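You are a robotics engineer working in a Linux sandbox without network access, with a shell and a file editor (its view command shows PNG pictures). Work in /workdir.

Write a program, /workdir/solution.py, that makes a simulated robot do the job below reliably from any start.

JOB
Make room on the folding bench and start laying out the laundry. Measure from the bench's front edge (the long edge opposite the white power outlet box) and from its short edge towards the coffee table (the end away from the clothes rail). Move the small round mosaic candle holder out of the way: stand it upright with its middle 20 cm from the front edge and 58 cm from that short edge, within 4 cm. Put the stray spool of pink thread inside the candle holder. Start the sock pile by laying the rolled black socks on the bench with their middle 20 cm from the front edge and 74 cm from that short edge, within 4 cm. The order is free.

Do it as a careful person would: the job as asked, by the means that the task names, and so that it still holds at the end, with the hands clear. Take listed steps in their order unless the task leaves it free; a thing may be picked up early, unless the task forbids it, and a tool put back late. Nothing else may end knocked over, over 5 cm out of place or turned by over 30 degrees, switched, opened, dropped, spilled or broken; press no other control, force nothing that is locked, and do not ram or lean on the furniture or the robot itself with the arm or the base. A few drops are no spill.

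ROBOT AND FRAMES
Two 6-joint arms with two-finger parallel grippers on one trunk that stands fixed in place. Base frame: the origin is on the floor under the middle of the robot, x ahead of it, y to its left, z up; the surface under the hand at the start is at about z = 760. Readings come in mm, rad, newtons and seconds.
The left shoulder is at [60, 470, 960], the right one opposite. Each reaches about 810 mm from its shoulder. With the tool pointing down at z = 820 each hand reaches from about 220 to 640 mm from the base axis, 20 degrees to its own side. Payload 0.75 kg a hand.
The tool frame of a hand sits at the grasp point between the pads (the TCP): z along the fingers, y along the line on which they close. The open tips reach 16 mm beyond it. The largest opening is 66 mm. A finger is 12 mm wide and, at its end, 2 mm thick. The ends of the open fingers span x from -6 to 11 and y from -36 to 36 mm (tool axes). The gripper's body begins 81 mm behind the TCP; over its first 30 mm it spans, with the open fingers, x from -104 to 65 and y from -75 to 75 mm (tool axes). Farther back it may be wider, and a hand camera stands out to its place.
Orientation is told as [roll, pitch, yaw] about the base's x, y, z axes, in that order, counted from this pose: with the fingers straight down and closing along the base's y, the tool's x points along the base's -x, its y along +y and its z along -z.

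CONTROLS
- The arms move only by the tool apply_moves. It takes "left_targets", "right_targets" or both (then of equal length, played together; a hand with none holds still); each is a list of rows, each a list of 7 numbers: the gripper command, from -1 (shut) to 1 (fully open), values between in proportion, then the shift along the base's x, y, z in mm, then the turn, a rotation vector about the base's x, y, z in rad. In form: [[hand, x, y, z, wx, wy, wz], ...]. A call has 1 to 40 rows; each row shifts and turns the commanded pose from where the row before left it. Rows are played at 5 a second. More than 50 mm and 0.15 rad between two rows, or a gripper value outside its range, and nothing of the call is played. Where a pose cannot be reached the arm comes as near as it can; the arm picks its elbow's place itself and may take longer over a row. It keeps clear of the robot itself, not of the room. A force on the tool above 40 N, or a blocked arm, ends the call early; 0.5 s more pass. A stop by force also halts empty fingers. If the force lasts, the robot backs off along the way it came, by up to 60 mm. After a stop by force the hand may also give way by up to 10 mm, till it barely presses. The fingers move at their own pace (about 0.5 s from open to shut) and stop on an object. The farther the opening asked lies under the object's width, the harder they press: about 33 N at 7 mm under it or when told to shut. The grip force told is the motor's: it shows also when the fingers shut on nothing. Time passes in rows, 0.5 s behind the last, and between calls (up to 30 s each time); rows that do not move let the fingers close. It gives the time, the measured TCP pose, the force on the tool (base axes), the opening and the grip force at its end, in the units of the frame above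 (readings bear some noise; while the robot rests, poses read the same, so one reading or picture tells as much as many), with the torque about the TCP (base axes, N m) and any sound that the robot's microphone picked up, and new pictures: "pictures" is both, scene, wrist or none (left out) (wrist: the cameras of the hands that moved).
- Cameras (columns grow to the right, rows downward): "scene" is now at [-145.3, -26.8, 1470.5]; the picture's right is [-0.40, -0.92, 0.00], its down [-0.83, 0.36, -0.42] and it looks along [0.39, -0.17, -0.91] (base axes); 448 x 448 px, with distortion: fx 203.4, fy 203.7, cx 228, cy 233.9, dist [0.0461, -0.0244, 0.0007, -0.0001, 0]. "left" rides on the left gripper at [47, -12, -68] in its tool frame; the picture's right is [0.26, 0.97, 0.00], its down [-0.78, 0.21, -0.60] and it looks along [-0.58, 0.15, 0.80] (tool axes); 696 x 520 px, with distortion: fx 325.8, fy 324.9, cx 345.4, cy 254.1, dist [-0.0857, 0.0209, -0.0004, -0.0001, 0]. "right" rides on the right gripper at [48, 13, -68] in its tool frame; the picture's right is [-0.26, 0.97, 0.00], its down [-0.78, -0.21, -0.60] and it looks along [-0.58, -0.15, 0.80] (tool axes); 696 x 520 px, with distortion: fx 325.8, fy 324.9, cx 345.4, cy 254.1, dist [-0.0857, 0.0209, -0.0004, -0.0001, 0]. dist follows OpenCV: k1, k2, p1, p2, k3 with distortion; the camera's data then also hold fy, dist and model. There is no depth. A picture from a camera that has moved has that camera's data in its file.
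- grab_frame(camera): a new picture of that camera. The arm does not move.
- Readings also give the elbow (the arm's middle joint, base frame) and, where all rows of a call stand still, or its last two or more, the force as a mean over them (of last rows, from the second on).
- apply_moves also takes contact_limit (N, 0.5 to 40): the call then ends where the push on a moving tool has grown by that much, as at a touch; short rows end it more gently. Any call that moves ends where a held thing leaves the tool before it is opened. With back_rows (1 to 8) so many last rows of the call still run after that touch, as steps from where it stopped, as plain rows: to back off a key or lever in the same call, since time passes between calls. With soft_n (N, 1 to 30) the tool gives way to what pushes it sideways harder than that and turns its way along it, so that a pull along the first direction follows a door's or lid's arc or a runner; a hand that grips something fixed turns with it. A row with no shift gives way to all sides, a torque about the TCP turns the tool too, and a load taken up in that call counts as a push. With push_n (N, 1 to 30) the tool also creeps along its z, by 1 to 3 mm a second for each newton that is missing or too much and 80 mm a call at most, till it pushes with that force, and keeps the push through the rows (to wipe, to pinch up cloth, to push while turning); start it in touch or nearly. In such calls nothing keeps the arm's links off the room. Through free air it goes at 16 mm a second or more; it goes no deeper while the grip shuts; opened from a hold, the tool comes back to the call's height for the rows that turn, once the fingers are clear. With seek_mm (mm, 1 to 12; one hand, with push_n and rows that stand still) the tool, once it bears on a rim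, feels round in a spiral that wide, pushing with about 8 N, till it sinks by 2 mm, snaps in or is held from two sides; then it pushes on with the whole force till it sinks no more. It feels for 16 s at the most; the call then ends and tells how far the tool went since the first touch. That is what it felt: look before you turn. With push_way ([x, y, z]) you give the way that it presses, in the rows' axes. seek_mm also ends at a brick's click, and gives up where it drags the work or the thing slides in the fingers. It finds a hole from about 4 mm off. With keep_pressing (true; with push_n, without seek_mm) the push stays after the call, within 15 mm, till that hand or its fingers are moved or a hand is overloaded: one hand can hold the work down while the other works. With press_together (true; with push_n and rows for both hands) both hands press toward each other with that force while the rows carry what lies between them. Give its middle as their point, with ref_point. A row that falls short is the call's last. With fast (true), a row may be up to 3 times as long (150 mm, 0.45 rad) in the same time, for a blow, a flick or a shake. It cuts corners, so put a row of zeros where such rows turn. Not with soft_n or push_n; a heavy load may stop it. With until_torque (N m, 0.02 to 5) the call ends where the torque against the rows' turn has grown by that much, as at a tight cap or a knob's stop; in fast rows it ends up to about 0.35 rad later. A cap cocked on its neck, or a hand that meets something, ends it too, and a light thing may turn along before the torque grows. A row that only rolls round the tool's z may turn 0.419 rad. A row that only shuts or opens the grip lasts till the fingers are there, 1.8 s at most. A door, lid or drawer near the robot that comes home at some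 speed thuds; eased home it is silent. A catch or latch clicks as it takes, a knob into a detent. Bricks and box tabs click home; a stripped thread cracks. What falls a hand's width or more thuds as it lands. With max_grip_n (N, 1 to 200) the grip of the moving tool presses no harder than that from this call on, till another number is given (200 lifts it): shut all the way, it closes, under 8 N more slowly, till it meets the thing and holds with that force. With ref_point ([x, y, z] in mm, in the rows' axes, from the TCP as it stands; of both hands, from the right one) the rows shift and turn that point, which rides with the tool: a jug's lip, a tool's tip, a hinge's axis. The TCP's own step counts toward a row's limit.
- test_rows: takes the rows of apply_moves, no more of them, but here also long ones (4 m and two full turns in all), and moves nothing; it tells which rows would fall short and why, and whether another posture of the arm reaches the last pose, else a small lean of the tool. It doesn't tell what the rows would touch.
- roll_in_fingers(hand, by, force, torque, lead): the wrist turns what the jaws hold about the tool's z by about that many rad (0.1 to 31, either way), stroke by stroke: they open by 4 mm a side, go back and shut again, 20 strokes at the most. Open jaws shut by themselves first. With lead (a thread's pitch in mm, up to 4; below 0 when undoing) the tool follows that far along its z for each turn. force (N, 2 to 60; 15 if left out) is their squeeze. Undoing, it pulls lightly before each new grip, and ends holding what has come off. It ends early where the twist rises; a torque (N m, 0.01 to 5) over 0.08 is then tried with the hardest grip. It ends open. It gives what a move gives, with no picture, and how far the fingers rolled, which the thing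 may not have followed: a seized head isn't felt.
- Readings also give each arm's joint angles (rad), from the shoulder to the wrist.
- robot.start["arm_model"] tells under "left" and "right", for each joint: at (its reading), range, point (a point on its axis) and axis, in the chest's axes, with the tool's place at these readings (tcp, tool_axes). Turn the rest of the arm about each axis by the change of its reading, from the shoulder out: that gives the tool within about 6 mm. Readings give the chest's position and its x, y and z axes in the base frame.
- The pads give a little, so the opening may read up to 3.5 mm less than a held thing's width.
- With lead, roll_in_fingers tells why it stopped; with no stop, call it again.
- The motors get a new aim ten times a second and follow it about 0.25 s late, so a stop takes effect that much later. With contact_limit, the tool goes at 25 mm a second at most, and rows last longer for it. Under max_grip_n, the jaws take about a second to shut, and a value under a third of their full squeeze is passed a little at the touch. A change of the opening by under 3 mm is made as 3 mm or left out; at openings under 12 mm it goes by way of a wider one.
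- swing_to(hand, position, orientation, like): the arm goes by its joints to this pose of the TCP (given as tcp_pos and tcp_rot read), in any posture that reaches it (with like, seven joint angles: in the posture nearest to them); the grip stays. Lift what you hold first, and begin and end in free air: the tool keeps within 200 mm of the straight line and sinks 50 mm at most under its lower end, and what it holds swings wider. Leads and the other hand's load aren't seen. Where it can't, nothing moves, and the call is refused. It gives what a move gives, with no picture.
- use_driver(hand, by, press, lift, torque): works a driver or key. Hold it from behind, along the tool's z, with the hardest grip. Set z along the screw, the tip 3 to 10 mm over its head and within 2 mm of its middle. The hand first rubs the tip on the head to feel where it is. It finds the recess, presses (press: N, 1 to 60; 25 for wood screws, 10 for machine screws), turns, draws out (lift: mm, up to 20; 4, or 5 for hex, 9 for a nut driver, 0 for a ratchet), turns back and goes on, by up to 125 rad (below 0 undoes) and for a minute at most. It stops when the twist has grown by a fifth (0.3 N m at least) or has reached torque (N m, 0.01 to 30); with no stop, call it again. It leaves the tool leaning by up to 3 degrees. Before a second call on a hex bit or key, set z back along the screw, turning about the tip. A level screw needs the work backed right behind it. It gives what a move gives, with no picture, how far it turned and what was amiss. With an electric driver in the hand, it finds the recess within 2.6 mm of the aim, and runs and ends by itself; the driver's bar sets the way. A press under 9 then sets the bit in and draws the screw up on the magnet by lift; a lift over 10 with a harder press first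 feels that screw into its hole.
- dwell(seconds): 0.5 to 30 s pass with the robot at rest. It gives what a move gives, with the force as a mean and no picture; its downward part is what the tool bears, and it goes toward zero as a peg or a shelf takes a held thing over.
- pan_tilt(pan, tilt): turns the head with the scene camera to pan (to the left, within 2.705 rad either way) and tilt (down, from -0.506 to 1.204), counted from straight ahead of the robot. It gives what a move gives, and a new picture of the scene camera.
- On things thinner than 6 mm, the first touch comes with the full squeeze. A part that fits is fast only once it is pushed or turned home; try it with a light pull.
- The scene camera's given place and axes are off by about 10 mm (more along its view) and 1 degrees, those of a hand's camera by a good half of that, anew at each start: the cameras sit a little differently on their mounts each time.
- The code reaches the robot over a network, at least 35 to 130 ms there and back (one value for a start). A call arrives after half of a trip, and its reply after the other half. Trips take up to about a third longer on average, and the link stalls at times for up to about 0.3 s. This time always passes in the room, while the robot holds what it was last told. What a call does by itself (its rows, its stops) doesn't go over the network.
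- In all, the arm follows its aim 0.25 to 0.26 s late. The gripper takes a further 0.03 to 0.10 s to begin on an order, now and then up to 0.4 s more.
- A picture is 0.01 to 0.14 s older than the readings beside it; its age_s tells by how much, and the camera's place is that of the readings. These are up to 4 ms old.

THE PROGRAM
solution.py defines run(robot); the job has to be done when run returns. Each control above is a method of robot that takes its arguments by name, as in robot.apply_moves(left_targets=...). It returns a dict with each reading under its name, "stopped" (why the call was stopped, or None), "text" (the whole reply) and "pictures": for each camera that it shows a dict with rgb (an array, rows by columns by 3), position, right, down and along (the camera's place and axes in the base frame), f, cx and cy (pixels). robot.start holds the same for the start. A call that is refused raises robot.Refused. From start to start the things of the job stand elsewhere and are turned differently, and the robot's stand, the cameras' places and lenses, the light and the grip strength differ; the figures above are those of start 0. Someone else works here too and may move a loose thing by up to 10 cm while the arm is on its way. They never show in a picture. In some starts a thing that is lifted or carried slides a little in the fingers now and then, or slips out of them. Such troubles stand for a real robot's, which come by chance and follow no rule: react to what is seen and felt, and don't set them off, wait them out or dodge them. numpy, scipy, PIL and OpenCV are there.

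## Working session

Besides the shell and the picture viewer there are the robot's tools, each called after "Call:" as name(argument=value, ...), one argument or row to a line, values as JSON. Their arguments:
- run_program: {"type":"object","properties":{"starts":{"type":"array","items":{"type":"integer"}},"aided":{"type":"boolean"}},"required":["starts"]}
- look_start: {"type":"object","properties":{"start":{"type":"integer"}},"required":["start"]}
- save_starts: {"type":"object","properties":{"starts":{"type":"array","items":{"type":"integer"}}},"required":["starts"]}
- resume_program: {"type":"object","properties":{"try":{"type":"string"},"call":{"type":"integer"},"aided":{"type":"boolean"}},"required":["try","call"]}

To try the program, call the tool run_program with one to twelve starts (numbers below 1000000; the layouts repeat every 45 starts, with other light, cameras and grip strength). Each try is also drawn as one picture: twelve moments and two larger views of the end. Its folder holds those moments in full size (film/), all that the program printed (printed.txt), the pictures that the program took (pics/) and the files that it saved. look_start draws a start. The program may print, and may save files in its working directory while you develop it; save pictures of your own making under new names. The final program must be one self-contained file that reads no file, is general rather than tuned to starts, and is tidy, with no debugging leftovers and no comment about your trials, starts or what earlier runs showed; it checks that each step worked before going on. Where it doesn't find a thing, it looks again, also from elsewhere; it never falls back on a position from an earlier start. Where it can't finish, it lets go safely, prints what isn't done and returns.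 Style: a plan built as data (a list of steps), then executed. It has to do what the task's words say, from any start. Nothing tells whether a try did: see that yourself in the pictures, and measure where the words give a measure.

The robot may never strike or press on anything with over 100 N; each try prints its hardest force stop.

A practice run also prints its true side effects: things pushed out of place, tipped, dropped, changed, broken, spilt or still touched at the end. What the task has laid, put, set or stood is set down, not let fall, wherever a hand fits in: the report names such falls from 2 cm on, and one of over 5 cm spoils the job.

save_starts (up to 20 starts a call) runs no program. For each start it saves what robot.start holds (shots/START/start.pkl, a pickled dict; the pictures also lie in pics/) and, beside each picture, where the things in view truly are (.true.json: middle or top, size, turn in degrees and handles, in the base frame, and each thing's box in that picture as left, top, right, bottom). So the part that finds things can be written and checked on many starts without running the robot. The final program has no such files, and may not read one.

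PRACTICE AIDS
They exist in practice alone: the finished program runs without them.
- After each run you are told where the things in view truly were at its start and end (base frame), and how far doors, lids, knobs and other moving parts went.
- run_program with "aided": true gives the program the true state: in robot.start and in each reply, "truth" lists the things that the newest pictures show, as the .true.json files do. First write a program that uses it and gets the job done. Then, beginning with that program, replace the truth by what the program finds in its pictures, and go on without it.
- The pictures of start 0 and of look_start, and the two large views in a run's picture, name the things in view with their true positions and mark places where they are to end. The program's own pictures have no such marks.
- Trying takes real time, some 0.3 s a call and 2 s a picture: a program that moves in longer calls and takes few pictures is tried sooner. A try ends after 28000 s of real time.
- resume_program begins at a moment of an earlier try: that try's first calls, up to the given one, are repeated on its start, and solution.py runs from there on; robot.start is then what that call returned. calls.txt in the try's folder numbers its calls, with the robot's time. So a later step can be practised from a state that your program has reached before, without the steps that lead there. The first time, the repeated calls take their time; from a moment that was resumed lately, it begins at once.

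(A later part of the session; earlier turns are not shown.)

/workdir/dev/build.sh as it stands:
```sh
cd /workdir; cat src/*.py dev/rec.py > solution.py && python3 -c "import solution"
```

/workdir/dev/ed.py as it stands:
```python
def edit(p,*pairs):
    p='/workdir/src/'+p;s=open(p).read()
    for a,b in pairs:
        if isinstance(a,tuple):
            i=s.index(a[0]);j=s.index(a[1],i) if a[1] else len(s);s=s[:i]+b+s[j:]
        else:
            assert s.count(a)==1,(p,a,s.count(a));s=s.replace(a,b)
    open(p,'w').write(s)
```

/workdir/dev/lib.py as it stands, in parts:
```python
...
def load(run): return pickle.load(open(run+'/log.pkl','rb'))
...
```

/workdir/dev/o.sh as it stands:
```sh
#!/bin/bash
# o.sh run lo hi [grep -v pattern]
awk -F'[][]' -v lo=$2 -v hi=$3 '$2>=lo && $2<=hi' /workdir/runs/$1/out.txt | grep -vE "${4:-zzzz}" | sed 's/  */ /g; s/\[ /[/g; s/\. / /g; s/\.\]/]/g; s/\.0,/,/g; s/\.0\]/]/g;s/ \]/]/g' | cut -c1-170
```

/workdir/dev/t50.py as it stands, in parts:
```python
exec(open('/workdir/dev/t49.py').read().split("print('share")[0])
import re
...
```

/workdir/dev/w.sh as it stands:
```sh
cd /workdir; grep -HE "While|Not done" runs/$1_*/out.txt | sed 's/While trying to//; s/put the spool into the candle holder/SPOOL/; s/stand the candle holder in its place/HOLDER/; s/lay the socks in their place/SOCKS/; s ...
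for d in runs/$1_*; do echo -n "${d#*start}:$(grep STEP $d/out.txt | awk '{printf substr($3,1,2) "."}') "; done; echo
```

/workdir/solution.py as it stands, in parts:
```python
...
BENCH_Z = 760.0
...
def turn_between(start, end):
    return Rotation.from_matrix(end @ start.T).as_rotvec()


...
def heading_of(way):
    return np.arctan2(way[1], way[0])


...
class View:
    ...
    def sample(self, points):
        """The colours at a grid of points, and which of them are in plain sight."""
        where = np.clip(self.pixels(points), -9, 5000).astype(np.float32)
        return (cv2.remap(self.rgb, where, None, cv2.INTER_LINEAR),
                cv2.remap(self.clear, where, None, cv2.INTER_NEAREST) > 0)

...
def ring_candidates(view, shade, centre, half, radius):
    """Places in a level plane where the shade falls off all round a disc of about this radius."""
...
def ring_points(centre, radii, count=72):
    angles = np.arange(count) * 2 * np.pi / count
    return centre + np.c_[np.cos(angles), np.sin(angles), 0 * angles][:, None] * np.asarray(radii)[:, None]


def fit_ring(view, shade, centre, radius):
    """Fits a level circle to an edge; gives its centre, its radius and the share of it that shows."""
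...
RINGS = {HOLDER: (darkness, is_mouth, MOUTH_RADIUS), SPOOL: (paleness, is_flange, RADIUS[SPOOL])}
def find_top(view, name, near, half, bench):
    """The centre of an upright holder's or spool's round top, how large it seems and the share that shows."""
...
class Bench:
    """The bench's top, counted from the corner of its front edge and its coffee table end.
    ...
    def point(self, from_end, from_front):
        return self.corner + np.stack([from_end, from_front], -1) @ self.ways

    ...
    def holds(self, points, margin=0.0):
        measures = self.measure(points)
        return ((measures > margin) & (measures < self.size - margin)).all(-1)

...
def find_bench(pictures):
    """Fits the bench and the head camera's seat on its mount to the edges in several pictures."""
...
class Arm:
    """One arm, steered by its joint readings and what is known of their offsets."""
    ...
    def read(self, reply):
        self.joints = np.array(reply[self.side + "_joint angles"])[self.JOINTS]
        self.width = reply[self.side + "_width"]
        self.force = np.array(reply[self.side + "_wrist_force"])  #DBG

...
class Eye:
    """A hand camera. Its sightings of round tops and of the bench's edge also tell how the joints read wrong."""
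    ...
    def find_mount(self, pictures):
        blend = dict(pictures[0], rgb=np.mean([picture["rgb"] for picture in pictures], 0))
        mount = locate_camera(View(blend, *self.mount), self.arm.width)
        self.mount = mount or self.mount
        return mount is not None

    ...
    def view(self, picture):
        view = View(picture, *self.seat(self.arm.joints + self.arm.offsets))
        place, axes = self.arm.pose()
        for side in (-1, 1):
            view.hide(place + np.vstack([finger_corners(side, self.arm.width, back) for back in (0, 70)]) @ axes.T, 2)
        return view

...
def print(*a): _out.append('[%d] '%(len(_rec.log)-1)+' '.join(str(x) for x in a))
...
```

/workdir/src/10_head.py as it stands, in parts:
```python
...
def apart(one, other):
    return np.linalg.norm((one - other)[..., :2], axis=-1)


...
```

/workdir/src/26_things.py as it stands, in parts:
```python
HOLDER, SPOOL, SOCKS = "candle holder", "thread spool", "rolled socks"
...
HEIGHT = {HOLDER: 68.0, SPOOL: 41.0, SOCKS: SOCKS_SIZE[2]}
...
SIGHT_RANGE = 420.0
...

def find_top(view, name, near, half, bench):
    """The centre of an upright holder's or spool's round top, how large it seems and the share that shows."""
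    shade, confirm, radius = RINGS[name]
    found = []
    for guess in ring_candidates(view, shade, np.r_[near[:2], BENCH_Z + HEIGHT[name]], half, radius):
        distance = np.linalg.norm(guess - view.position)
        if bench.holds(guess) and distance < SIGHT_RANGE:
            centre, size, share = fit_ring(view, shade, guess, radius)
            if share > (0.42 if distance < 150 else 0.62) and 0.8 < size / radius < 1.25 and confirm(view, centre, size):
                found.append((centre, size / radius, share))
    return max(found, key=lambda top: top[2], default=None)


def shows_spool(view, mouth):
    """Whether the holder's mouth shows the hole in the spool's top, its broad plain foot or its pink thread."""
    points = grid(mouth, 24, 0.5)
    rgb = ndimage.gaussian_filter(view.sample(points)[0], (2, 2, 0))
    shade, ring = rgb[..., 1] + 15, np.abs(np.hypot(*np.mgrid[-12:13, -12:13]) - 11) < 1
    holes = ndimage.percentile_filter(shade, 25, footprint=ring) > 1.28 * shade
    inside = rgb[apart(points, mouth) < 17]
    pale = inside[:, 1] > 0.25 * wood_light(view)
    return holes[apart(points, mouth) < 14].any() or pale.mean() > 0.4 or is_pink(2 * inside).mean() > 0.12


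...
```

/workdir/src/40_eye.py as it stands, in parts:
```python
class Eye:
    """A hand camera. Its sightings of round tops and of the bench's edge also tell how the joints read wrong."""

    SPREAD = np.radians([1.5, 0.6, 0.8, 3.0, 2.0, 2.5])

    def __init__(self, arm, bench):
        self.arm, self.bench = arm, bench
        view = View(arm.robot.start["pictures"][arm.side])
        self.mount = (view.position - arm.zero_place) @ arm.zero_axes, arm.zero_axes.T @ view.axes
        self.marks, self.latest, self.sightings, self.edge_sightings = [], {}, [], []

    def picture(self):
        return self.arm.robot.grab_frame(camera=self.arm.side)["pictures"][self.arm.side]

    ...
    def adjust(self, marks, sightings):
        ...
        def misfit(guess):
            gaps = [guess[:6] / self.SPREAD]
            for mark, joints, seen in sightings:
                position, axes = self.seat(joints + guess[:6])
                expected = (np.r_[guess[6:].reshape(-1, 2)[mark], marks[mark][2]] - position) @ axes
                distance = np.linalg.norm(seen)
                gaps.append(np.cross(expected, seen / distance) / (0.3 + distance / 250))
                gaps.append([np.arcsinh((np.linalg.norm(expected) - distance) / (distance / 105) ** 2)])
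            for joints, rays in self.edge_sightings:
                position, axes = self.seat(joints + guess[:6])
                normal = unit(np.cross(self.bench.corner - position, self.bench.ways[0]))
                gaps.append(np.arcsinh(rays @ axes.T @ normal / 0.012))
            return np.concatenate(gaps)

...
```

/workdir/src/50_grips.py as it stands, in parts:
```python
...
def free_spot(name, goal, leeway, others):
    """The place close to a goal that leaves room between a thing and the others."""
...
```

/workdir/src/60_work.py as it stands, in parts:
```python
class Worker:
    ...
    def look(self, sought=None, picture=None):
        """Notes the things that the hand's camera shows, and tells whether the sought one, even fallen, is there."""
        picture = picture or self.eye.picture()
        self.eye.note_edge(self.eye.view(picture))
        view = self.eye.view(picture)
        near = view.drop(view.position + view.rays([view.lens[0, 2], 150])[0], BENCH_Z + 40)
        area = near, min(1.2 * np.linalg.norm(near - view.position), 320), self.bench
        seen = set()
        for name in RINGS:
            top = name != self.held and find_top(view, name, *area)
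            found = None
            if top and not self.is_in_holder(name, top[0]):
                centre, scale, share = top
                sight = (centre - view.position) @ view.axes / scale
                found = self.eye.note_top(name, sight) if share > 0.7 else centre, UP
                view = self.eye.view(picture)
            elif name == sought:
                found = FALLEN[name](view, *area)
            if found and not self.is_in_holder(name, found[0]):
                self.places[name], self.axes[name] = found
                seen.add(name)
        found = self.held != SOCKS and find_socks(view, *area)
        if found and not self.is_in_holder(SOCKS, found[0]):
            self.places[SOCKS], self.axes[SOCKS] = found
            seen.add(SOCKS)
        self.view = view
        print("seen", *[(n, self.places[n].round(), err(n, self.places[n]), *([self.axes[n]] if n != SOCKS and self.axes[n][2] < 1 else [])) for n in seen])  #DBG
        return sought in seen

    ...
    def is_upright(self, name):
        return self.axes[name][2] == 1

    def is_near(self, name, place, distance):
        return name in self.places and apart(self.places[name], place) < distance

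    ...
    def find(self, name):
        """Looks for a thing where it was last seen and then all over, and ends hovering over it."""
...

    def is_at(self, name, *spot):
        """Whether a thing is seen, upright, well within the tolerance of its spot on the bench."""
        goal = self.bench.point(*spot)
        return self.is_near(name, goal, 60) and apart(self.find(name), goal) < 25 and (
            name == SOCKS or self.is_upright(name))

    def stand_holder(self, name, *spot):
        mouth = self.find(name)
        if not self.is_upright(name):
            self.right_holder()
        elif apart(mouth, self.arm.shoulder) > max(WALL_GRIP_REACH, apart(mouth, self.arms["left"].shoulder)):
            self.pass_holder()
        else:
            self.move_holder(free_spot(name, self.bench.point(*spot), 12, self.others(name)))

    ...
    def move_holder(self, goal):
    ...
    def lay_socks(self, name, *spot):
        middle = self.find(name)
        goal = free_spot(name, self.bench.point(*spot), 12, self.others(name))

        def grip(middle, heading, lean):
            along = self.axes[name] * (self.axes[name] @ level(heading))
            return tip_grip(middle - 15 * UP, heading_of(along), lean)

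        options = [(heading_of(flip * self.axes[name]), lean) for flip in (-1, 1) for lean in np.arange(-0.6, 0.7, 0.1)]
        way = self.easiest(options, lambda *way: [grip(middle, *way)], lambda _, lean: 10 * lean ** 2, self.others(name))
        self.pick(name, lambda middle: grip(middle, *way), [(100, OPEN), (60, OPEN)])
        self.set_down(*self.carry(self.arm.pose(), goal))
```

View /workdir/view/a.png

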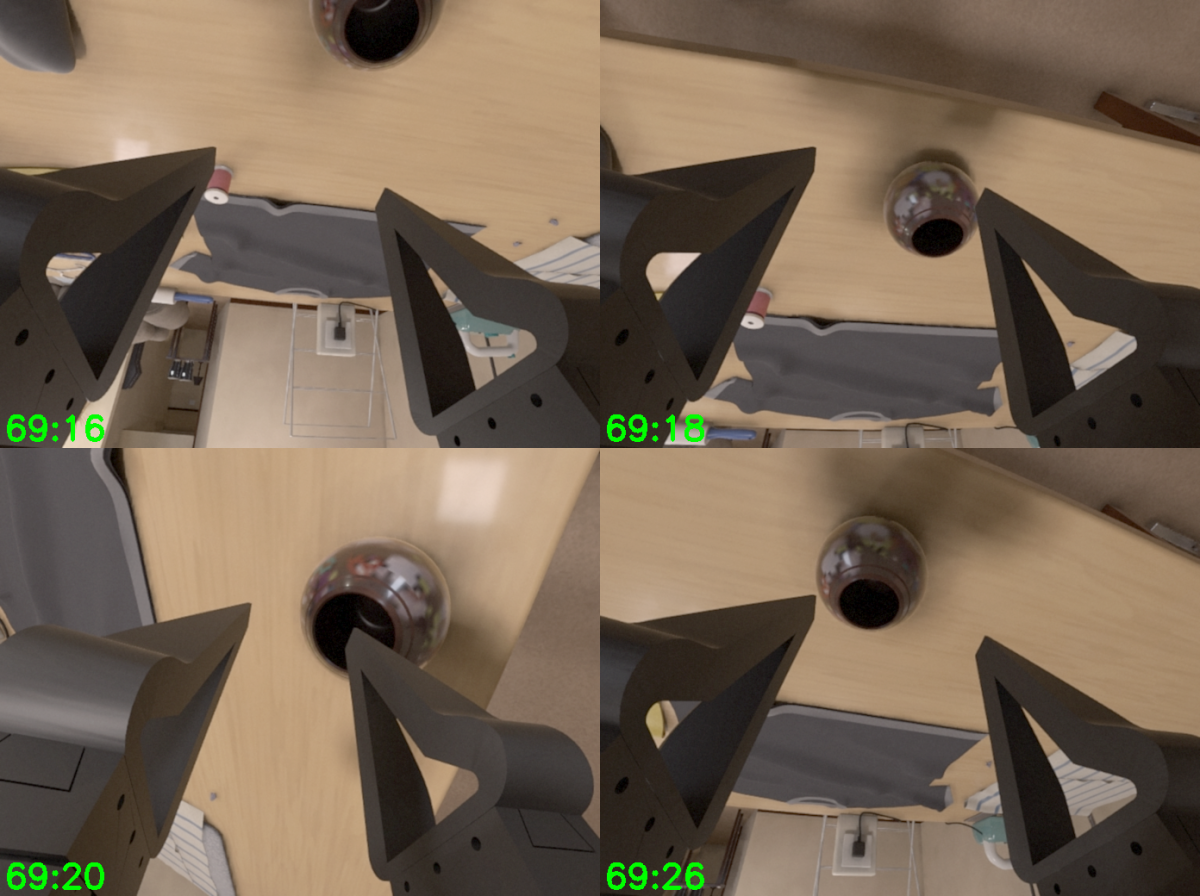

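```bash
cd /workdir && grep bench runs/022_start69/out.txt | head -3; cat > dev/t60.py <<'E'
import pickle,numpy as np,builtins,sys
sys.path.insert(0,'/workdir')
import solution as S
from solution import *
S.print=print=builtins.print
L=pickle.load(open('runs/022_start69/log.pkl','rb'))
class R: start=L[0][2]
bench=find_bench([o['pictures']['scene'] for n,k,o in L if n=='pan_tilt'])
a=S.Arm(R,'left'); a.read(L[15][2])
e=Eye(a,bench); m0=e.mount
pic=L[16][2]['pictures']['left']
print(e.find_mount([pic]), e.mount[0]-m0[0], np.degrees(turn_between(m0[1],e.mount[1])))
for off in ([0]*6,[0,-.39,-.55,.87,-1.99,.27],[0, 0.27, 0.35, -2.64, 1.67, 1.31]):
  a.offsets=np.radians(off); print(off)
  for i in (16,18,20,26,28,30,39,55,57):
    a.read(L[i-1][2]); v=e.view(L[i][2]['pictures']['left'])
    for n in RINGS:
        t=find_top(v,n,np.array([500,-50,800.]),300,bench)
        if t: print('  ',i,n,v.position,t, np.linalg.norm(t[0]-v.position)/t[1])
E
python3 dev/t60.py
```

```text
[2] STEP measure the bench
[7] bench [   5.18   -3.92    9.01   -0.      0.     -0.01 -236.96 -552.85    0.79 1832.87  948.95] 99 121 0.9640287769784173
bench [   5.18   -3.92    9.01   -0.      0.     -0.01 -236.96 -552.85    0.79 1832.87  948.95] 99 121 0.9640287769784173
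True [  6.08  -1.33 -11.82] [0.14 0.13 0.33]
[0, 0, 0, 0, 0, 0]
   16 candle holder [364.18  90.58 991.68] (array([444.26,  63.47, 828.  ]), np.float64(1.03298546783149), np.float64(0.6805555555555556)) 178.34681645432227
   16 thread spool [364.18  90.58 991.68] (array([ 538.44, -202.36,  801.  ]), np.float64(0.8427663163057043), np.float64(0.7638888888888888)) 463.4391830685748
   18 candle holder [365.99 130.35 973.74] (array([507.33,  70.53, 828.  ]), np.float64(1.0272129043844702), np.float64(0.6666666666666666)) 206.0413072592079
   20 candle holder [450.62  71.88 950.22] (array([512.24,  80.26, 828.  ]), np.float64(1.0610346395883632), np.float64(0.5972222222222222)) 129.24136163118072
   26 candle holder [416.59 145.72 974.15] (array([508.98,  69.63, 828.  ]), np.float64(1.0491983748367761), np.float64(0.8333333333333334)) 180.04410985642588
   28 candle holder [480.67 132.74 937.82] (array([503.09,  75.19, 828.  ]), np.float64(1.033561696289228), np.float64(0.6111111111111112)) 121.9062076562393
   30 candle holder [483.22 133.55 911.15] (array([503.94,  76.06, 828.  ]), np.float64(1.0995061286691064), np.float64(0.625)) 93.85353627634258
   39 candle holder [417.21 144.85 977.88] (array([510.38,  65.95, 828.  ]), np.float64(1.0493806736415539), np.float64(0.8194444444444444)) 184.22196542913835
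   55 candle holder [417.31 143.17 974.41] (array([510.2 ,  67.44, 828.  ]), np.float64(1.0409901715141787), np.float64(0.7361111111111112)) 181.76150556287348
   57 candle holder [439.1  105.7  967.45] (array([518.87,  75.58, 828.  ]), np.float64(1.0839251690875973), np.float64(0.7777777777777778)) 150.7909661514751
[0, -0.39, -0.55, 0.87, -1.99, 0.27]
   16 candle holder [366.7   84.35 998.46] (array([455.84,  47.35, 828.  ]), np.float64(1.096003903816502), np.float64(0.6666666666666666)) 178.72920663789228
   18 candle holder [368.72 124.22 978.12] (array([523.2 ,  54.97, 828.  ]), np.float64(1.1121618446355557), np.float64(0.6944444444444444)) 203.44205213701335
   26 candle holder [420.   139.8  979.65] (array([524.86,  51.56, 828.  ]), np.float64(1.1360413345311313), np.float64(0.6805555555555556)) 179.9262927442186
   28 candle holder [483.08 126.91 943.97] (array([509.44,  57.53, 828.  ]), np.float64(1.1652305141705968), np.float64(0.6111111111111112)) 118.1570137768234
   30 candle holder [485.94 127.57 917.38] (array([510.39,  60.5 , 828.  ]), np.float64(1.1659690761618826), np.float64(0.5138888888888888)) 98.1099241940471
   39 candle holder [420.56 138.98 983.39] (array([527.44,  47.09, 828.  ]), np.float64(1.1821915336702928), np.float64(0.6805555555555556)) 177.45842515867955
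   55 candle holder [420.68 137.27 979.9 ] (array([526.79,  48.86, 828.  ]), np.float64(1.162206796542714), np.float64(0.7361111111111112)) 176.64746324267327
   57 candle holder [444.86 102.02 975.76] (array([537.92,  67.27, 828.  ]), np.float64(1.2165293721827906), np.float64(0.6527777777777778)) 146.35565360255995
[0, 0.27, 0.35, -2.64, 1.67, 1.31]
   16 candle holder [364.56  97.22 987.12] (array([442.11,  80.33, 828.  ]), np.float64(0.99965828201557), np.float64(0.6388888888888888)) 177.87261585646237
   16 thread spool [364.56  97.22 987.12] (array([ 529.49, -166.53,  801.  ]), np.float64(1.083565271332514), np.float64(0.7361111111111112)) 334.53808814754467
   18 candle holder [366.3  137.01 970.98] (array([503.18,  89.53, 828.  ]), np.float64(0.991733200705149), np.float64(0.9861111111111112)) 205.24790688124068
   20 candle holder [448.09  76.76 941.97] (array([503.4 ,  89.55, 828.  ]), np.float64(0.9806352921922991), np.float64(0.5972222222222222)) 129.84517725426923
   26 candle holder [416.16 152.47 970.57] (array([504.09,  89.13, 828.  ]), np.float64(0.9858528308865055), np.float64(0.8194444444444444)) 181.65046663685928
   28 candle holder [480.47 138.84 935.59] (array([502.93,  88.93, 828.  ]), np.float64(0.9890424261144461), np.float64(0.5833333333333334)) 122.05195974578673
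   28 thread spool [480.47 138.84 935.59] (array([ 525.2 , -171.03,  801.  ]), np.float64(1.0753470699929806), np.float64(1.0)) 316.90901079963726
   30 candle holder [482.79 139.68 908.72] (array([502.8 ,  89.71, 828.  ]), np.float64(1.016296606630147), np.float64(0.6805555555555556)) 95.46360040841084
   39 candle holder [416.81 151.57 974.31] (array([505.6 ,  85.78, 828.  ]), np.float64(0.9891460624454065), np.float64(0.8611111111111112)) 185.36201159269714
   55 candle holder [416.91 149.91 970.84] (array([505.46,  86.81, 828.  ]), np.float64(0.9829517575626949), np.float64(0.8333333333333334)) 182.6297791680859
   57 candle holder [435.6  110.4  959.91] (array([506.28,  87.49, 828.  ]), np.float64(0.9939553295308999), np.float64(0.7916666666666666)) 152.31526422286737
```

```bash
cd /workdir && python3 - <<'E'
import sys; sys.path.insert(0,'/workdir/dev')
from ed import edit
edit('26_things.py',(("def find_top(","def shows_spool"),'''def find_top(view, name, near, half, bench):
    """The centre of an upright holder's or spool's round top, how large it seems and whether it shows well."""
    shade, confirm, radius = RINGS[name]
    best, most = None, 0.42
    for guess in ring_candidates(view, shade, np.r_[near[:2], BENCH_Z + HEIGHT[name]], half, radius):
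        distance = np.linalg.norm(guess - view.position)
        if distance > SIGHT_RANGE or not bench.holds(guess):
            continue
        centre, size, share = fit_ring(view, shade, guess, radius)
        plausible = (share > 0.62 or distance < 150) and 0.8 < size / radius < 1.25
        if plausible and share > most and confirm(view, centre, size):
            unhidden = view.sample(ring_points(centre, [1.1 * size]))[1].all()
            best, most = (centre, size / radius, share > (0.6 if unhidden else 0.7)), share
    return best


'''))
edit('60_work.py',("centre, scale, share = top","centre, scale, shows_well = top"),("if share > 0.7 else centre","if shows_well else centre"))
edit('40_eye.py',("""                gaps.append([np.arcsinh((np.linalg.norm(expected) - distance) / (distance / 105) ** 2)])
""","""                if distance < self.SIZE_RANGE:
                    gaps.append([np.arcsinh((np.linalg.norm(expected) - distance) / (distance / 105) ** 2)])
"""),("""2.0, 2.5])
""","""2.0, 2.5])
    SIZE_RANGE = 260.0
"""))
E
sh dev/build.sh; echo "WALL_GRIP_REACH=640" >> solution.py
```

```text
(no output)
```

Call:
run_program(
  starts=[69,98,101,104,108,111,114,115],
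  aided=true,
)

```text
start 69: the program ran to its end; ended at 172 s after 143 calls; force stops 0; side effects: none; picture: runs/023_start69/film.png
truly, at the start (base frame, mm): mosaic candle holder middle [445.0, 76.0, 794.0], turned -143.0 degrees; front of the bench top [318.0, -177.0, 760.0], turned -135.0 degrees; thread spool middle [523.0, -165.0, 781.0], turned 4.0 degrees; rolled socks middle [304.0, -130.0, 781.0]; washcloth middle [443.0, -426.0, 766.0], its own corners [[452.0, -259.0, 763.0], [277.0, -497.0, 763.0], [311.0, -464.0, 769.0], [544.0, -292.0, 763.0]], 59% lying open
truly, at the end (base frame, mm): mosaic candle holder middle [317.0, -283.0, 794.0], turned -123.0 degrees; front of the bench top [318.0, -177.0, 760.0], turned -135.0 degrees; thread spool middle [319.0, -283.0, 786.0], turned 5.0 degrees; rolled socks middle [434.0, -170.0, 781.0]; washcloth middle [443.0, -426.0, 766.0], its own corners [[452.0, -259.0, 763.0], [277.0, -497.0, 763.0], [311.0, -464.0, 769.0], [544.0, -292.0, 763.0]], 59% lying open

start 98: the program ran to its end; ended at 135 s after 111 calls; force stops 0; side effects: none; picture: runs/023_start98/film.png
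truly, at the start (base frame, mm): mosaic candle holder middle [542.0, -11.0, 794.0], turned 99.0 degrees; front of the bench top [318.0, -177.0, 760.0], turned -135.0 degrees; thread spool middle [508.0, -192.0, 781.0], turned 136.0 degrees; rolled socks middle [304.0, -130.0, 781.0]; washcloth middle [443.0, -426.0, 766.0], its own corners [[452.0, -259.0, 763.0], [277.0, -497.0, 763.0], [311.0, -464.0, 769.0], [544.0, -292.0, 763.0]], 59% lying open
truly, at the end (base frame, mm): mosaic candle holder middle [331.0, -278.0, 794.0], turned -1.0 degrees; front of the bench top [318.0, -177.0, 760.0], turned -135.0 degrees; thread spool middle [330.0, -278.0, 786.0], turned 133.0 degrees; rolled socks middle [441.0, -161.0, 781.0]; washcloth middle [443.0, -426.0, 766.0], its own corners [[452.0, -259.0, 763.0], [277.0, -497.0, 763.0], [311.0, -464.0, 769.0], [544.0, -292.0, 763.0]], 59% lying open

start 101: the program ran to its end; ended at 125 s after 110 calls; force stops 0; side effects: none; picture: runs/023_start101/film.png
truly, at the start (base frame, mm): mosaic candle holder middle [449.0, 26.0, 794.0], turned 137.0 degrees; front of the bench top [283.0, -212.0, 760.0], turned -135.0 degrees; thread spool middle [470.0, -221.0, 781.0], turned 156.0 degrees; rolled socks middle [269.0, -166.0, 781.0]; washcloth middle [407.0, -461.0, 766.0], its own corners [[416.0, -295.0, 763.0], [242.0, -533.0, 763.0], [276.0, -499.0, 769.0], [509.0, -328.0, 763.0]], 59% lying open
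truly, at the end (base frame, mm): mosaic candle holder middle [272.0, -323.0, 794.0], turned -179.0 degrees; front of the bench top [283.0, -212.0, 760.0], turned -135.0 degrees; thread spool middle [272.0, -325.0, 786.0], turned 158.0 degrees; rolled socks middle [391.0, -201.0, 781.0]; washcloth middle [407.0, -461.0, 766.0], its own corners [[416.0, -295.0, 763.0], [242.0, -533.0, 763.0], [276.0, -499.0, 769.0], [509.0, -328.0, 763.0]], 59% lying open

start 104: the program ran to its end; ended at 173 s after 145 calls; force stops 0; side effects: none; picture: runs/023_start104/film.png
truly, at the start (base frame, mm): mosaic candle holder middle [566.0, -1.0, 794.0], turned 88.0 degrees; front of the bench top [318.0, -177.0, 760.0], turned -135.0 degrees; thread spool middle [453.0, -221.0, 781.0], turned -35.0 degrees; rolled socks middle [304.0, -130.0, 781.0]; washcloth middle [443.0, -426.0, 766.0], its own corners [[452.0, -259.0, 763.0], [277.0, -497.0, 763.0], [311.0, -464.0, 769.0], [544.0, -292.0, 763.0]], 59% lying open
truly, at the end (base frame, mm): mosaic candle holder middle [329.0, -278.0, 794.0], turned 58.0 degrees; front of the bench top [318.0, -177.0, 760.0], turned -135.0 degrees; thread spool middle [324.0, -274.0, 786.0], turned -25.0 degrees; rolled socks middle [438.0, -165.0, 781.0]; washcloth middle [443.0, -426.0, 766.0], its own corners [[452.0, -259.0, 763.0], [277.0, -497.0, 763.0], [311.0, -464.0, 769.0], [544.0, -292.0, 763.0]], 59% lying open

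start 108: the program ran to its end; ended at 178 s after 144 calls; force stops 0; side effects: none; picture: runs/023_start108/film.png
truly, at the start (base frame, mm): mosaic candle holder middle [556.0, 18.0, 794.0], turned -169.0 degrees; front of the bench top [318.0, -177.0, 760.0], turned -135.0 degrees; thread spool middle [564.0, -122.0, 781.0], turned 104.0 degrees; rolled socks middle [304.0, -130.0, 781.0]; washcloth middle [443.0, -426.0, 766.0], its own corners [[452.0, -259.0, 763.0], [277.0, -497.0, 763.0], [311.0, -464.0, 769.0], [544.0, -292.0, 763.0]], 59% lying open
truly, at the end (base frame, mm): mosaic candle holder middle [325.0, -279.0, 794.0], turned 178.0 degrees; front of the bench top [318.0, -177.0, 760.0], turned -135.0 degrees; thread spool middle [330.0, -277.0, 786.0], turned 71.0 degrees; rolled socks middle [438.0, -166.0, 781.0]; washcloth middle [443.0, -426.0, 766.0], its own corners [[452.0, -259.0, 763.0], [277.0, -497.0, 763.0], [311.0, -464.0, 769.0], [544.0, -292.0, 763.0]], 59% lying open

start 111: the program ran to its end; ended at 197 s after 150 calls; force stops 0; side effects: none; picture: runs/023_start111/film.png
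truly, at the start (base frame, mm): mosaic candle holder middle [491.0, 28.0, 794.0], turned 102.0 degrees; front of the bench top [318.0, -177.0, 760.0], turned -135.0 degrees; thread spool middle [464.0, -204.0, 781.0], turned -26.0 degrees; rolled socks middle [304.0, -130.0, 781.0]
truly, at the end (base frame, mm): mosaic candle holder middle [313.0, -283.0, 794.0], turned 134.0 degrees; front of the bench top [318.0, -177.0, 760.0], turned -135.0 degrees; thread spool middle [312.0, -283.0, 786.0], turned -26.0 degrees; rolled socks middle [428.0, -174.0, 781.0]; washcloth middle [443.0, -426.0, 766.0], its own corners [[452.0, -259.0, 763.0], [277.0, -497.0, 763.0], [311.0, -464.0, 769.0], [544.0, -292.0, 763.0]], 59% lying open

start 114: the program ran to its end; ended at 169 s after 144 calls; force stops 0; side effects: none; picture: runs/023_start114/film.png
truly, at the start (base frame, mm): mosaic candle holder middle [445.0, 76.0, 794.0], turned -143.0 degrees; front of the bench top [318.0, -177.0, 760.0], turned -135.0 degrees; thread spool middle [523.0, -165.0, 781.0], turned 4.0 degrees; rolled socks middle [304.0, -130.0, 781.0]; washcloth middle [443.0, -426.0, 766.0], its own corners [[452.0, -259.0, 763.0], [277.0, -497.0, 763.0], [311.0, -464.0, 769.0], [544.0, -292.0, 763.0]], 59% lying open
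truly, at the end (base frame, mm): mosaic candle holder middle [317.0, -283.0, 794.0], turned -144.0 degrees; front of the bench top [318.0, -177.0, 760.0], turned -135.0 degrees; thread spool middle [318.0, -283.0, 786.0], turned 4.0 degrees; rolled socks middle [433.0, -170.0, 781.0]; washcloth middle [443.0, -426.0, 766.0], its own corners [[452.0, -259.0, 763.0], [277.0, -497.0, 763.0], [311.0, -464.0, 769.0], [544.0, -292.0, 763.0]], 59% lying open

start 115: the program ran to its end; ended at 168 s after 143 calls; force stops 0; side effects: none; picture: runs/023_start115/film.png
truly, at the start (base frame, mm): mosaic candle holder middle [489.0, 81.0, 794.0], turned -34.0 degrees; front of the bench top [354.0, -141.0, 760.0], turned -135.0 degrees; thread spool middle [560.0, -127.0, 781.0], turned 24.0 degrees; rolled socks middle [340.0, -95.0, 781.0]; washcloth middle [478.0, -391.0, 766.0], its own corners [[487.0, -224.0, 763.0], [313.0, -462.0, 763.0], [346.0, -429.0, 769.0], [580.0, -257.0, 763.0]], 59% lying open
truly, at the end (base frame, mm): mosaic candle holder middle [343.0, -249.0, 794.0], turned -79.0 degrees; front of the bench top [354.0, -141.0, 760.0], turned -135.0 degrees; thread spool middle [343.0, -248.0, 786.0], turned 12.0 degrees; rolled socks middle [462.0, -133.0, 781.0]; washcloth middle [478.0, -391.0, 766.0], its own corners [[487.0, -224.0, 763.0], [313.0, -462.0, 763.0], [346.0, -429.0, 769.0], [580.0, -257.0, 763.0]], 59% lying open
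```

```bash
cd /workdir && sh dev/w.sh 023; cat > dev/t61.py <<'E'
import pickle,numpy as np,builtins,sys,glob
sys.path.insert(0,'/workdir')
import solution as S
from solution import *
print=builtins.print; S.print=lambda *a:None
rows=[]; seen=set()
for d in sorted(glob.glob('runs/02[0-3]_*'))[::-1]:
    st=d.split('start')[1]
    if st in seen: continue
    seen.add(st)
    L=pickle.load(open(d+'/log.pkl','rb'))
    tr=lambda o,n:[t for t in o.get('truth',[]) if t['name'].endswith(n)]
    t=tr(L[0][2],'bench')[0]; top=np.array(t.get('top',t.get('centre')))
    b=find_bench([o['pictures']['scene'] for n,k,o in L if n=='pan_tilt'])
    g=top+[-7,-106,0]; W=Bench(0,0,np.pi/4).ways
    h=[tr(o,'holder') for _,_,o in L if tr(o,'holder')][-1][0]['centre']
    r=np.r_[W@(b.point(580,200)-g),np.degrees(heading_of(b.ways[0]))-45,W@(h-b.point(580,200)),W@(h-g)]
    rows.append(r); print(d[5:],r.round(1))
print(np.mean(rows,0),np.std(rows,0))
E
python3 dev/t61.py
```

```text
start111:[18]  HOLDER: the candle holder is no longer where it was
all done: 8
101:ta.me.ca.se.st.pu.la.ta. 104:ta.me.ca.st.st.pu.la.ta. 108:ta.me.ca.se.st.st.pu.la.ta. 111:ta.me.ca.st.st.st.pu.la.ta. 114:ta.me.ca.se.st.st.pu.la.ta. 115:ta.me.ca.se.st.st.pu.la.ta. 69:ta.me.ca.se.st.st.pu.la.ta. 98:ta.me.ca.se.st.pu.la.ta. 
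023_start98 [ 4.5 -0.3  0.1 13.1 10.9 17.7 10.6]
023_start69 [1.7 3.3 0.  2.6 0.9 4.2 4.2]
023_start115 [ 0.  -0.9  0.1 -4.2 -0.6 -4.2 -1.4]
023_start114 [-0.2  3.  -0.   4.4  1.2  4.2  4.2]
023_start111 [ 3.9  0.4  0.1 -2.4  1.   1.4  1.4]
023_start108 [ 4.1  1.5  0.1  8.7  5.5 12.7  7.1]
023_start104 [ 6.2  1.   0.1 10.1  8.2 16.3  9.2]
023_start101 [ 2.6  3.   0.2 -9.  -2.3 -6.4  0.7]
022_start70 [ 3.3 -1.8  0.1 -2.6  1.1  0.7 -0.7]
022_start66 [ 2.7  2.8  0.1  0.1 -2.8  2.8  0. ]
022_start63 [1.5 0.2 0.1 3.4 6.2 4.9 6.4]
022_start59 [ 1.  -1.   0.1  8.9 10.9  9.9  9.9]
021_start68 [ 0.2  4.7 -0.  -6.6 -1.2 -6.4  3.5]
021_start67 [2.2 1.9 0.1 2.8 1.7 4.9 3.5]
021_start65 [ 3.5  1.4  0.1 -5.6 -0.7 -2.1  0.7]
021_start64 [ 5.1  0.4  0.1 -0.9  2.4  4.2  2.8]
020_start62 [ 0.9 -1.7  0.1  6.8  6.6  7.8  4.9]
020_start61 [ 0.4  1.1  0.1  1.  -1.1  1.4  0. ]
020_start60 [ 2.4  2.8  0.1 -3.9  0.  -1.4  2.8]
020_start58 [3.1 0.1 0.1 2.6 1.3 5.7 1.4]
020_start57 [ 3.5 -0.   0.  -2.1 -1.4  1.4 -1.4]
020_start56 [ 1.5  4.   0.1 -5.  -0.4 -3.5  3.5]
020_start55 [-2.8  3.9  0.1 -2.1 -3.2 -4.9  0.7]
020_start54 [-0.5 -0.5  0.   1.2 -0.2  0.7 -0.7]
020_start53 [ 2.2  3.2  0.2 20.4  5.3 22.6  8.5]
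[2.12 1.31 0.09 1.67 1.97 3.79 3.28] [1.96 1.84 0.05 6.67 3.95 7.33 3.54]
```

```bash
cd /workdir && bash dev/o.sh 023_start98 8 120 "hull|easiest|SNAP|move|route|GRASP"; bash dev/o.sh 020_start53 8 120 "hull|easiest|SNAP|move|route|GRASP|seen"
```

```text
[9] note candle holder 0 [(0.0)] [-0 0 0 -0 -0 0] [534.66 10.92 841.75]
[9] seen ('candle holder', ([554., 26., 828]), ([12., 37])) ('rolled socks', ([299., -114., 783]), ([-5., 16]))
[9] STEP see all three things
[11] edge 22 -22.8 [-0.98 0.06 0.1 -1.42 0.42 0.94]
[11] note candle holder 0 [(0.5), (1.0)] [-0.83 0.33 0.49 -1.07 1.33 0.73] [540.68 -8.84 826.87]
[11] note thread spool 1 [(1.0)] [-0.83 0.33 0.49 -1.07 1.33 0.73] [506.02 -188.4 795.67]
[11] seen ('candle holder', ([539., -9., 828]), ([-3., 2])) ('thread spool', ([502., -187., 801]), ([-6., 5]))
[11] STEP stand the candle holder in its place
[13] edge 23 5.5 [-0.37 0.2 0.46 -1.56 1.56 1.19]
[13] note candle holder 0 [(1.8), (2.9)] [0.65 0.15 0.54 -2.82 2.85 2.72] [529.99 -15.71 828.5]
[13] seen ('candle holder', ([530., -15., 828]), ([-12., -4]))
[15] edge 22 1.0 [0.66 0.14 0.55 -2.82 2.85 2.75]
[15] note candle holder 0 [(3.2), (3.2)] [0.52 0.03 0.5 -2.68 2.99 2.69] [531.86 -14.88 827.45]
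[15] seen ('candle holder', ([532., -15., 828]), ([-10., -4]))
[17] seen ('candle holder', ([532., -17., 828]), ([-10., -6]))
[42] note candle holder 2 [(3.2), (5763.6)] [0.52 0.04 0.48 -2.68 3.02 2.68] [319.01 -282.62 827.84]
[42] note thread spool 1 [(3.2), (3.3)] [0.65 0.01 0.45 -2.87 3.26 2.55] [491.27 -198.3 806]
[42] seen ('candle holder', ([319., -283., 828]), ([-12., -5])) ('rolled socks', ([290., -142., 783]), ([-14., -12])) ('thread spool', ([498., -195., 801]), ([-10., -3]))
[44] note candle holder 2 [(3.3), (3.4)] [0.65 0 0.46 -2.87 3.25 2.55] [317.81 -283.41 828.13]
[44] note thread spool 1 [(3.4), (3.4)] [0.62 0.02 0.42 -2.83 3.26 2.56] [491.09 -198.29 805.56]
[44] seen ('candle holder', ([318., -283., 828]), ([-13., -5])) ('rolled socks', ([289., -142., 783]), ([-15., -12])) ('thread spool', ([497., -196., 801]), ([-11., -4]))
[44] STEP put the spool into the candle holder
[46] note thread spool 1 [(3.5), (4.1)] [0.56 -0.09 0.57 -2.69 3.31 2.62] [494.29 -197.28 802.61]
[46] seen ('thread spool', ([495., -197., 801]), ([-13., -5]))
[48] note thread spool 1 [(4.4), (4.5)] [0.57 -0.04 0.57 -2.71 3.18 2.59] [495.17 -195.98 802.23]
[48] seen ('thread spool', ([496., -196., 801]), ([-12., -4]))
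[50] note thread spool 1 [(4.7), (4.9)] [0.59 0 0.56 -2.71 3.15 2.6] [494.78 -195.97 801.64]
[50] seen ('thread spool', ([495., -196., 801]), ([-13., -4]))
[53] in hand [2.1 0.66 11.08]
[61] note candle holder 2 [(5.0), (5.0)] [0.6 -0.02 0.61 -2.73 3.11 2.6] [317.62 -283.54 828.68]
[61] seen ('candle holder', ([318., -283., 828]), ([-13., -5])) ('rolled socks', ([291., -143., 783]), ([-13., -13]))
[76] note candle holder 2 [(5.1), (5.2)] [0.61 -0.04 0.65 -2.74 3.07 2.6] [316.68 -283.29 828.91]
[76] seen ('candle holder', ([317., -283., 828]), ([-14., -5])) ('rolled socks', ([288., -142., 783]), ([-16., -12]))
[76] STEP lay the socks in their place
[78] edge 28 -2.1 [0.57 -0.05 0.67 -2.75 3.05 2.62]
[78] seen ('rolled socks', ([290., -139., 783]), ([-14., -9]))
[80] edge 28 -1.5 [0.54 -0.05 0.68 -2.75 3.05 2.62]
[80] seen ('rolled socks', ([292., -138., 783]), ([-12., -8]))
[82] edge 16 -0.2 [0.53 -0.05 0.68 -2.74 3.05 2.62]
[82] seen ('rolled socks', ([292., -139., 783]), ([-12., -9]))
[104] edge 16 2.0 [0.53 -0.06 0.69 -2.71 3.07 2.61]
[104] seen ('rolled socks', ([425., -167., 783]), ([-16., -6]))
[106] note candle holder 2 [(5.6), (5.7)] [0.53 -0.08 0.72 -2.71 3.03 2.61] [317.01 -283.56 828.81]
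[106] seen ('candle holder', ([317., -283., 828]), ([-14., -5])) ('rolled socks', ([421., -169., 783]), ([-20., -8]))
[108] note candle holder 2 [(5.7), (5.9)] [0.53 -0.09 0.74 -2.71 3.01 2.61] [316.69 -284.22 828.39]
[108] seen ('candle holder', ([317., -284., 828]), ([-14., -6])) ('rolled socks', ([420., -170., 783]), ([-21., -9]))
[110] edge 17 1.5 [0.53 -0.09 0.74 -2.69 3.02 2.6]
[110] seen ('rolled socks', ([423., -168., 783]), ([-18., -7]))
[110] STEP take the hands away
[111] All done.
[9] note candle holder 0 [(0.5)] [-0 0.29 0.4 0.46 1.12 -0] [525.73 4.64 829.96]
[9] STEP see all three things
[11] edge 22 -24.3 [-1.04 0.31 0.44 -1.15 1.39 0.86]
[11] note candle holder 0 [(1.3), (1.6)] [-1.05 0.29 0.43 -1.16 1.05 1.59] [553.13 -7.94 822.34]
[11] note thread spool 1 [(1.6)] [-1.07 0.3 0.43 -1.13 1.03 1.58] [504.54 -188.19 801.23]
[11] STEP stand the candle holder in its place
[13] edge 19 4.0 [-0.71 0.26 0.45 -1.51 1.08 1.97]
[13] note candle holder 0 [(2.2), (2.7)] [-0.08 0.25 0.5 -2.22 2.15 2.8] [537.06 -16.2 828.56]
[15] note candle holder 0 [(3.1), (4.3)] [-0.15 0.02 0.47 -1.98 3.02 2.71] [534.67 -19.07 826.6]
[24] While trying to stand the candle holder in its place: practice drop
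[26] STEP stand the candle holder in its place
[28] note candle holder 2 [(4.8), (1861.9)] [-0.18 -0.02 0.37 -1.95 3.26 2.68] [467.69 -91.92 825.76]
[28] note thread spool 1 [(5.9), (6.0)] [-0.16 -0.01 0.42 -1.97 3.17 2.69] [492.61 -196.39 807.04]
[30] note candle holder 2 [(7.0), (7.3)] [0.01 -0.09 0.35 -2.27 3.58 2.57] [466.13 -93.77 826.39]
[57] note candle holder 3 [(7.4), (7770.6)] [0.01 -0.13 0.45 -2.28 3.49 2.58] [320.08 -280.09 828.9]
[57] note thread spool 1 [(8.0), (8.2)] [0.07 -0.19 0.55 -2.35 3.53 2.44] [489.75 -202.97 807.14]
[57] All done.
```

```bash
cd /workdir && python3 - <<'E'
import sys; sys.path.insert(0,'/workdir/dev')
from ed import edit
edit('60_work.py',(("    def is_at(self","    def stand_holder"),'''    def is_at(self, name, *spot):
        """Whether a thing is seen, upright, well within the tolerance of its spot on the bench."""
        goal = self.bench.point(*spot)
        if not self.is_near(name, goal, 60):
            return False
        self.find(name)
        print("OFF", name, apart(self.places[name], goal).round(1))  #DBG
        return self.is_near(name, goal, 20) and (name == SOCKS or self.is_upright(name))

'''),
("self.move_holder(free_spot(name, self.bench.point(*spot), 12,","self.move_holder(free_spot(name, self.bench.point(*spot), 8,"),
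("goal = free_spot(name, self.bench.point(*spot), 12,","goal = free_spot(name, self.bench.point(*spot), 8,"))
E
sh dev/build.sh; du -sh runs; df -h /workdir | tail -1
```

```text
9.7G	runs
/dev/vda        252G   16G   66G  20% /
```

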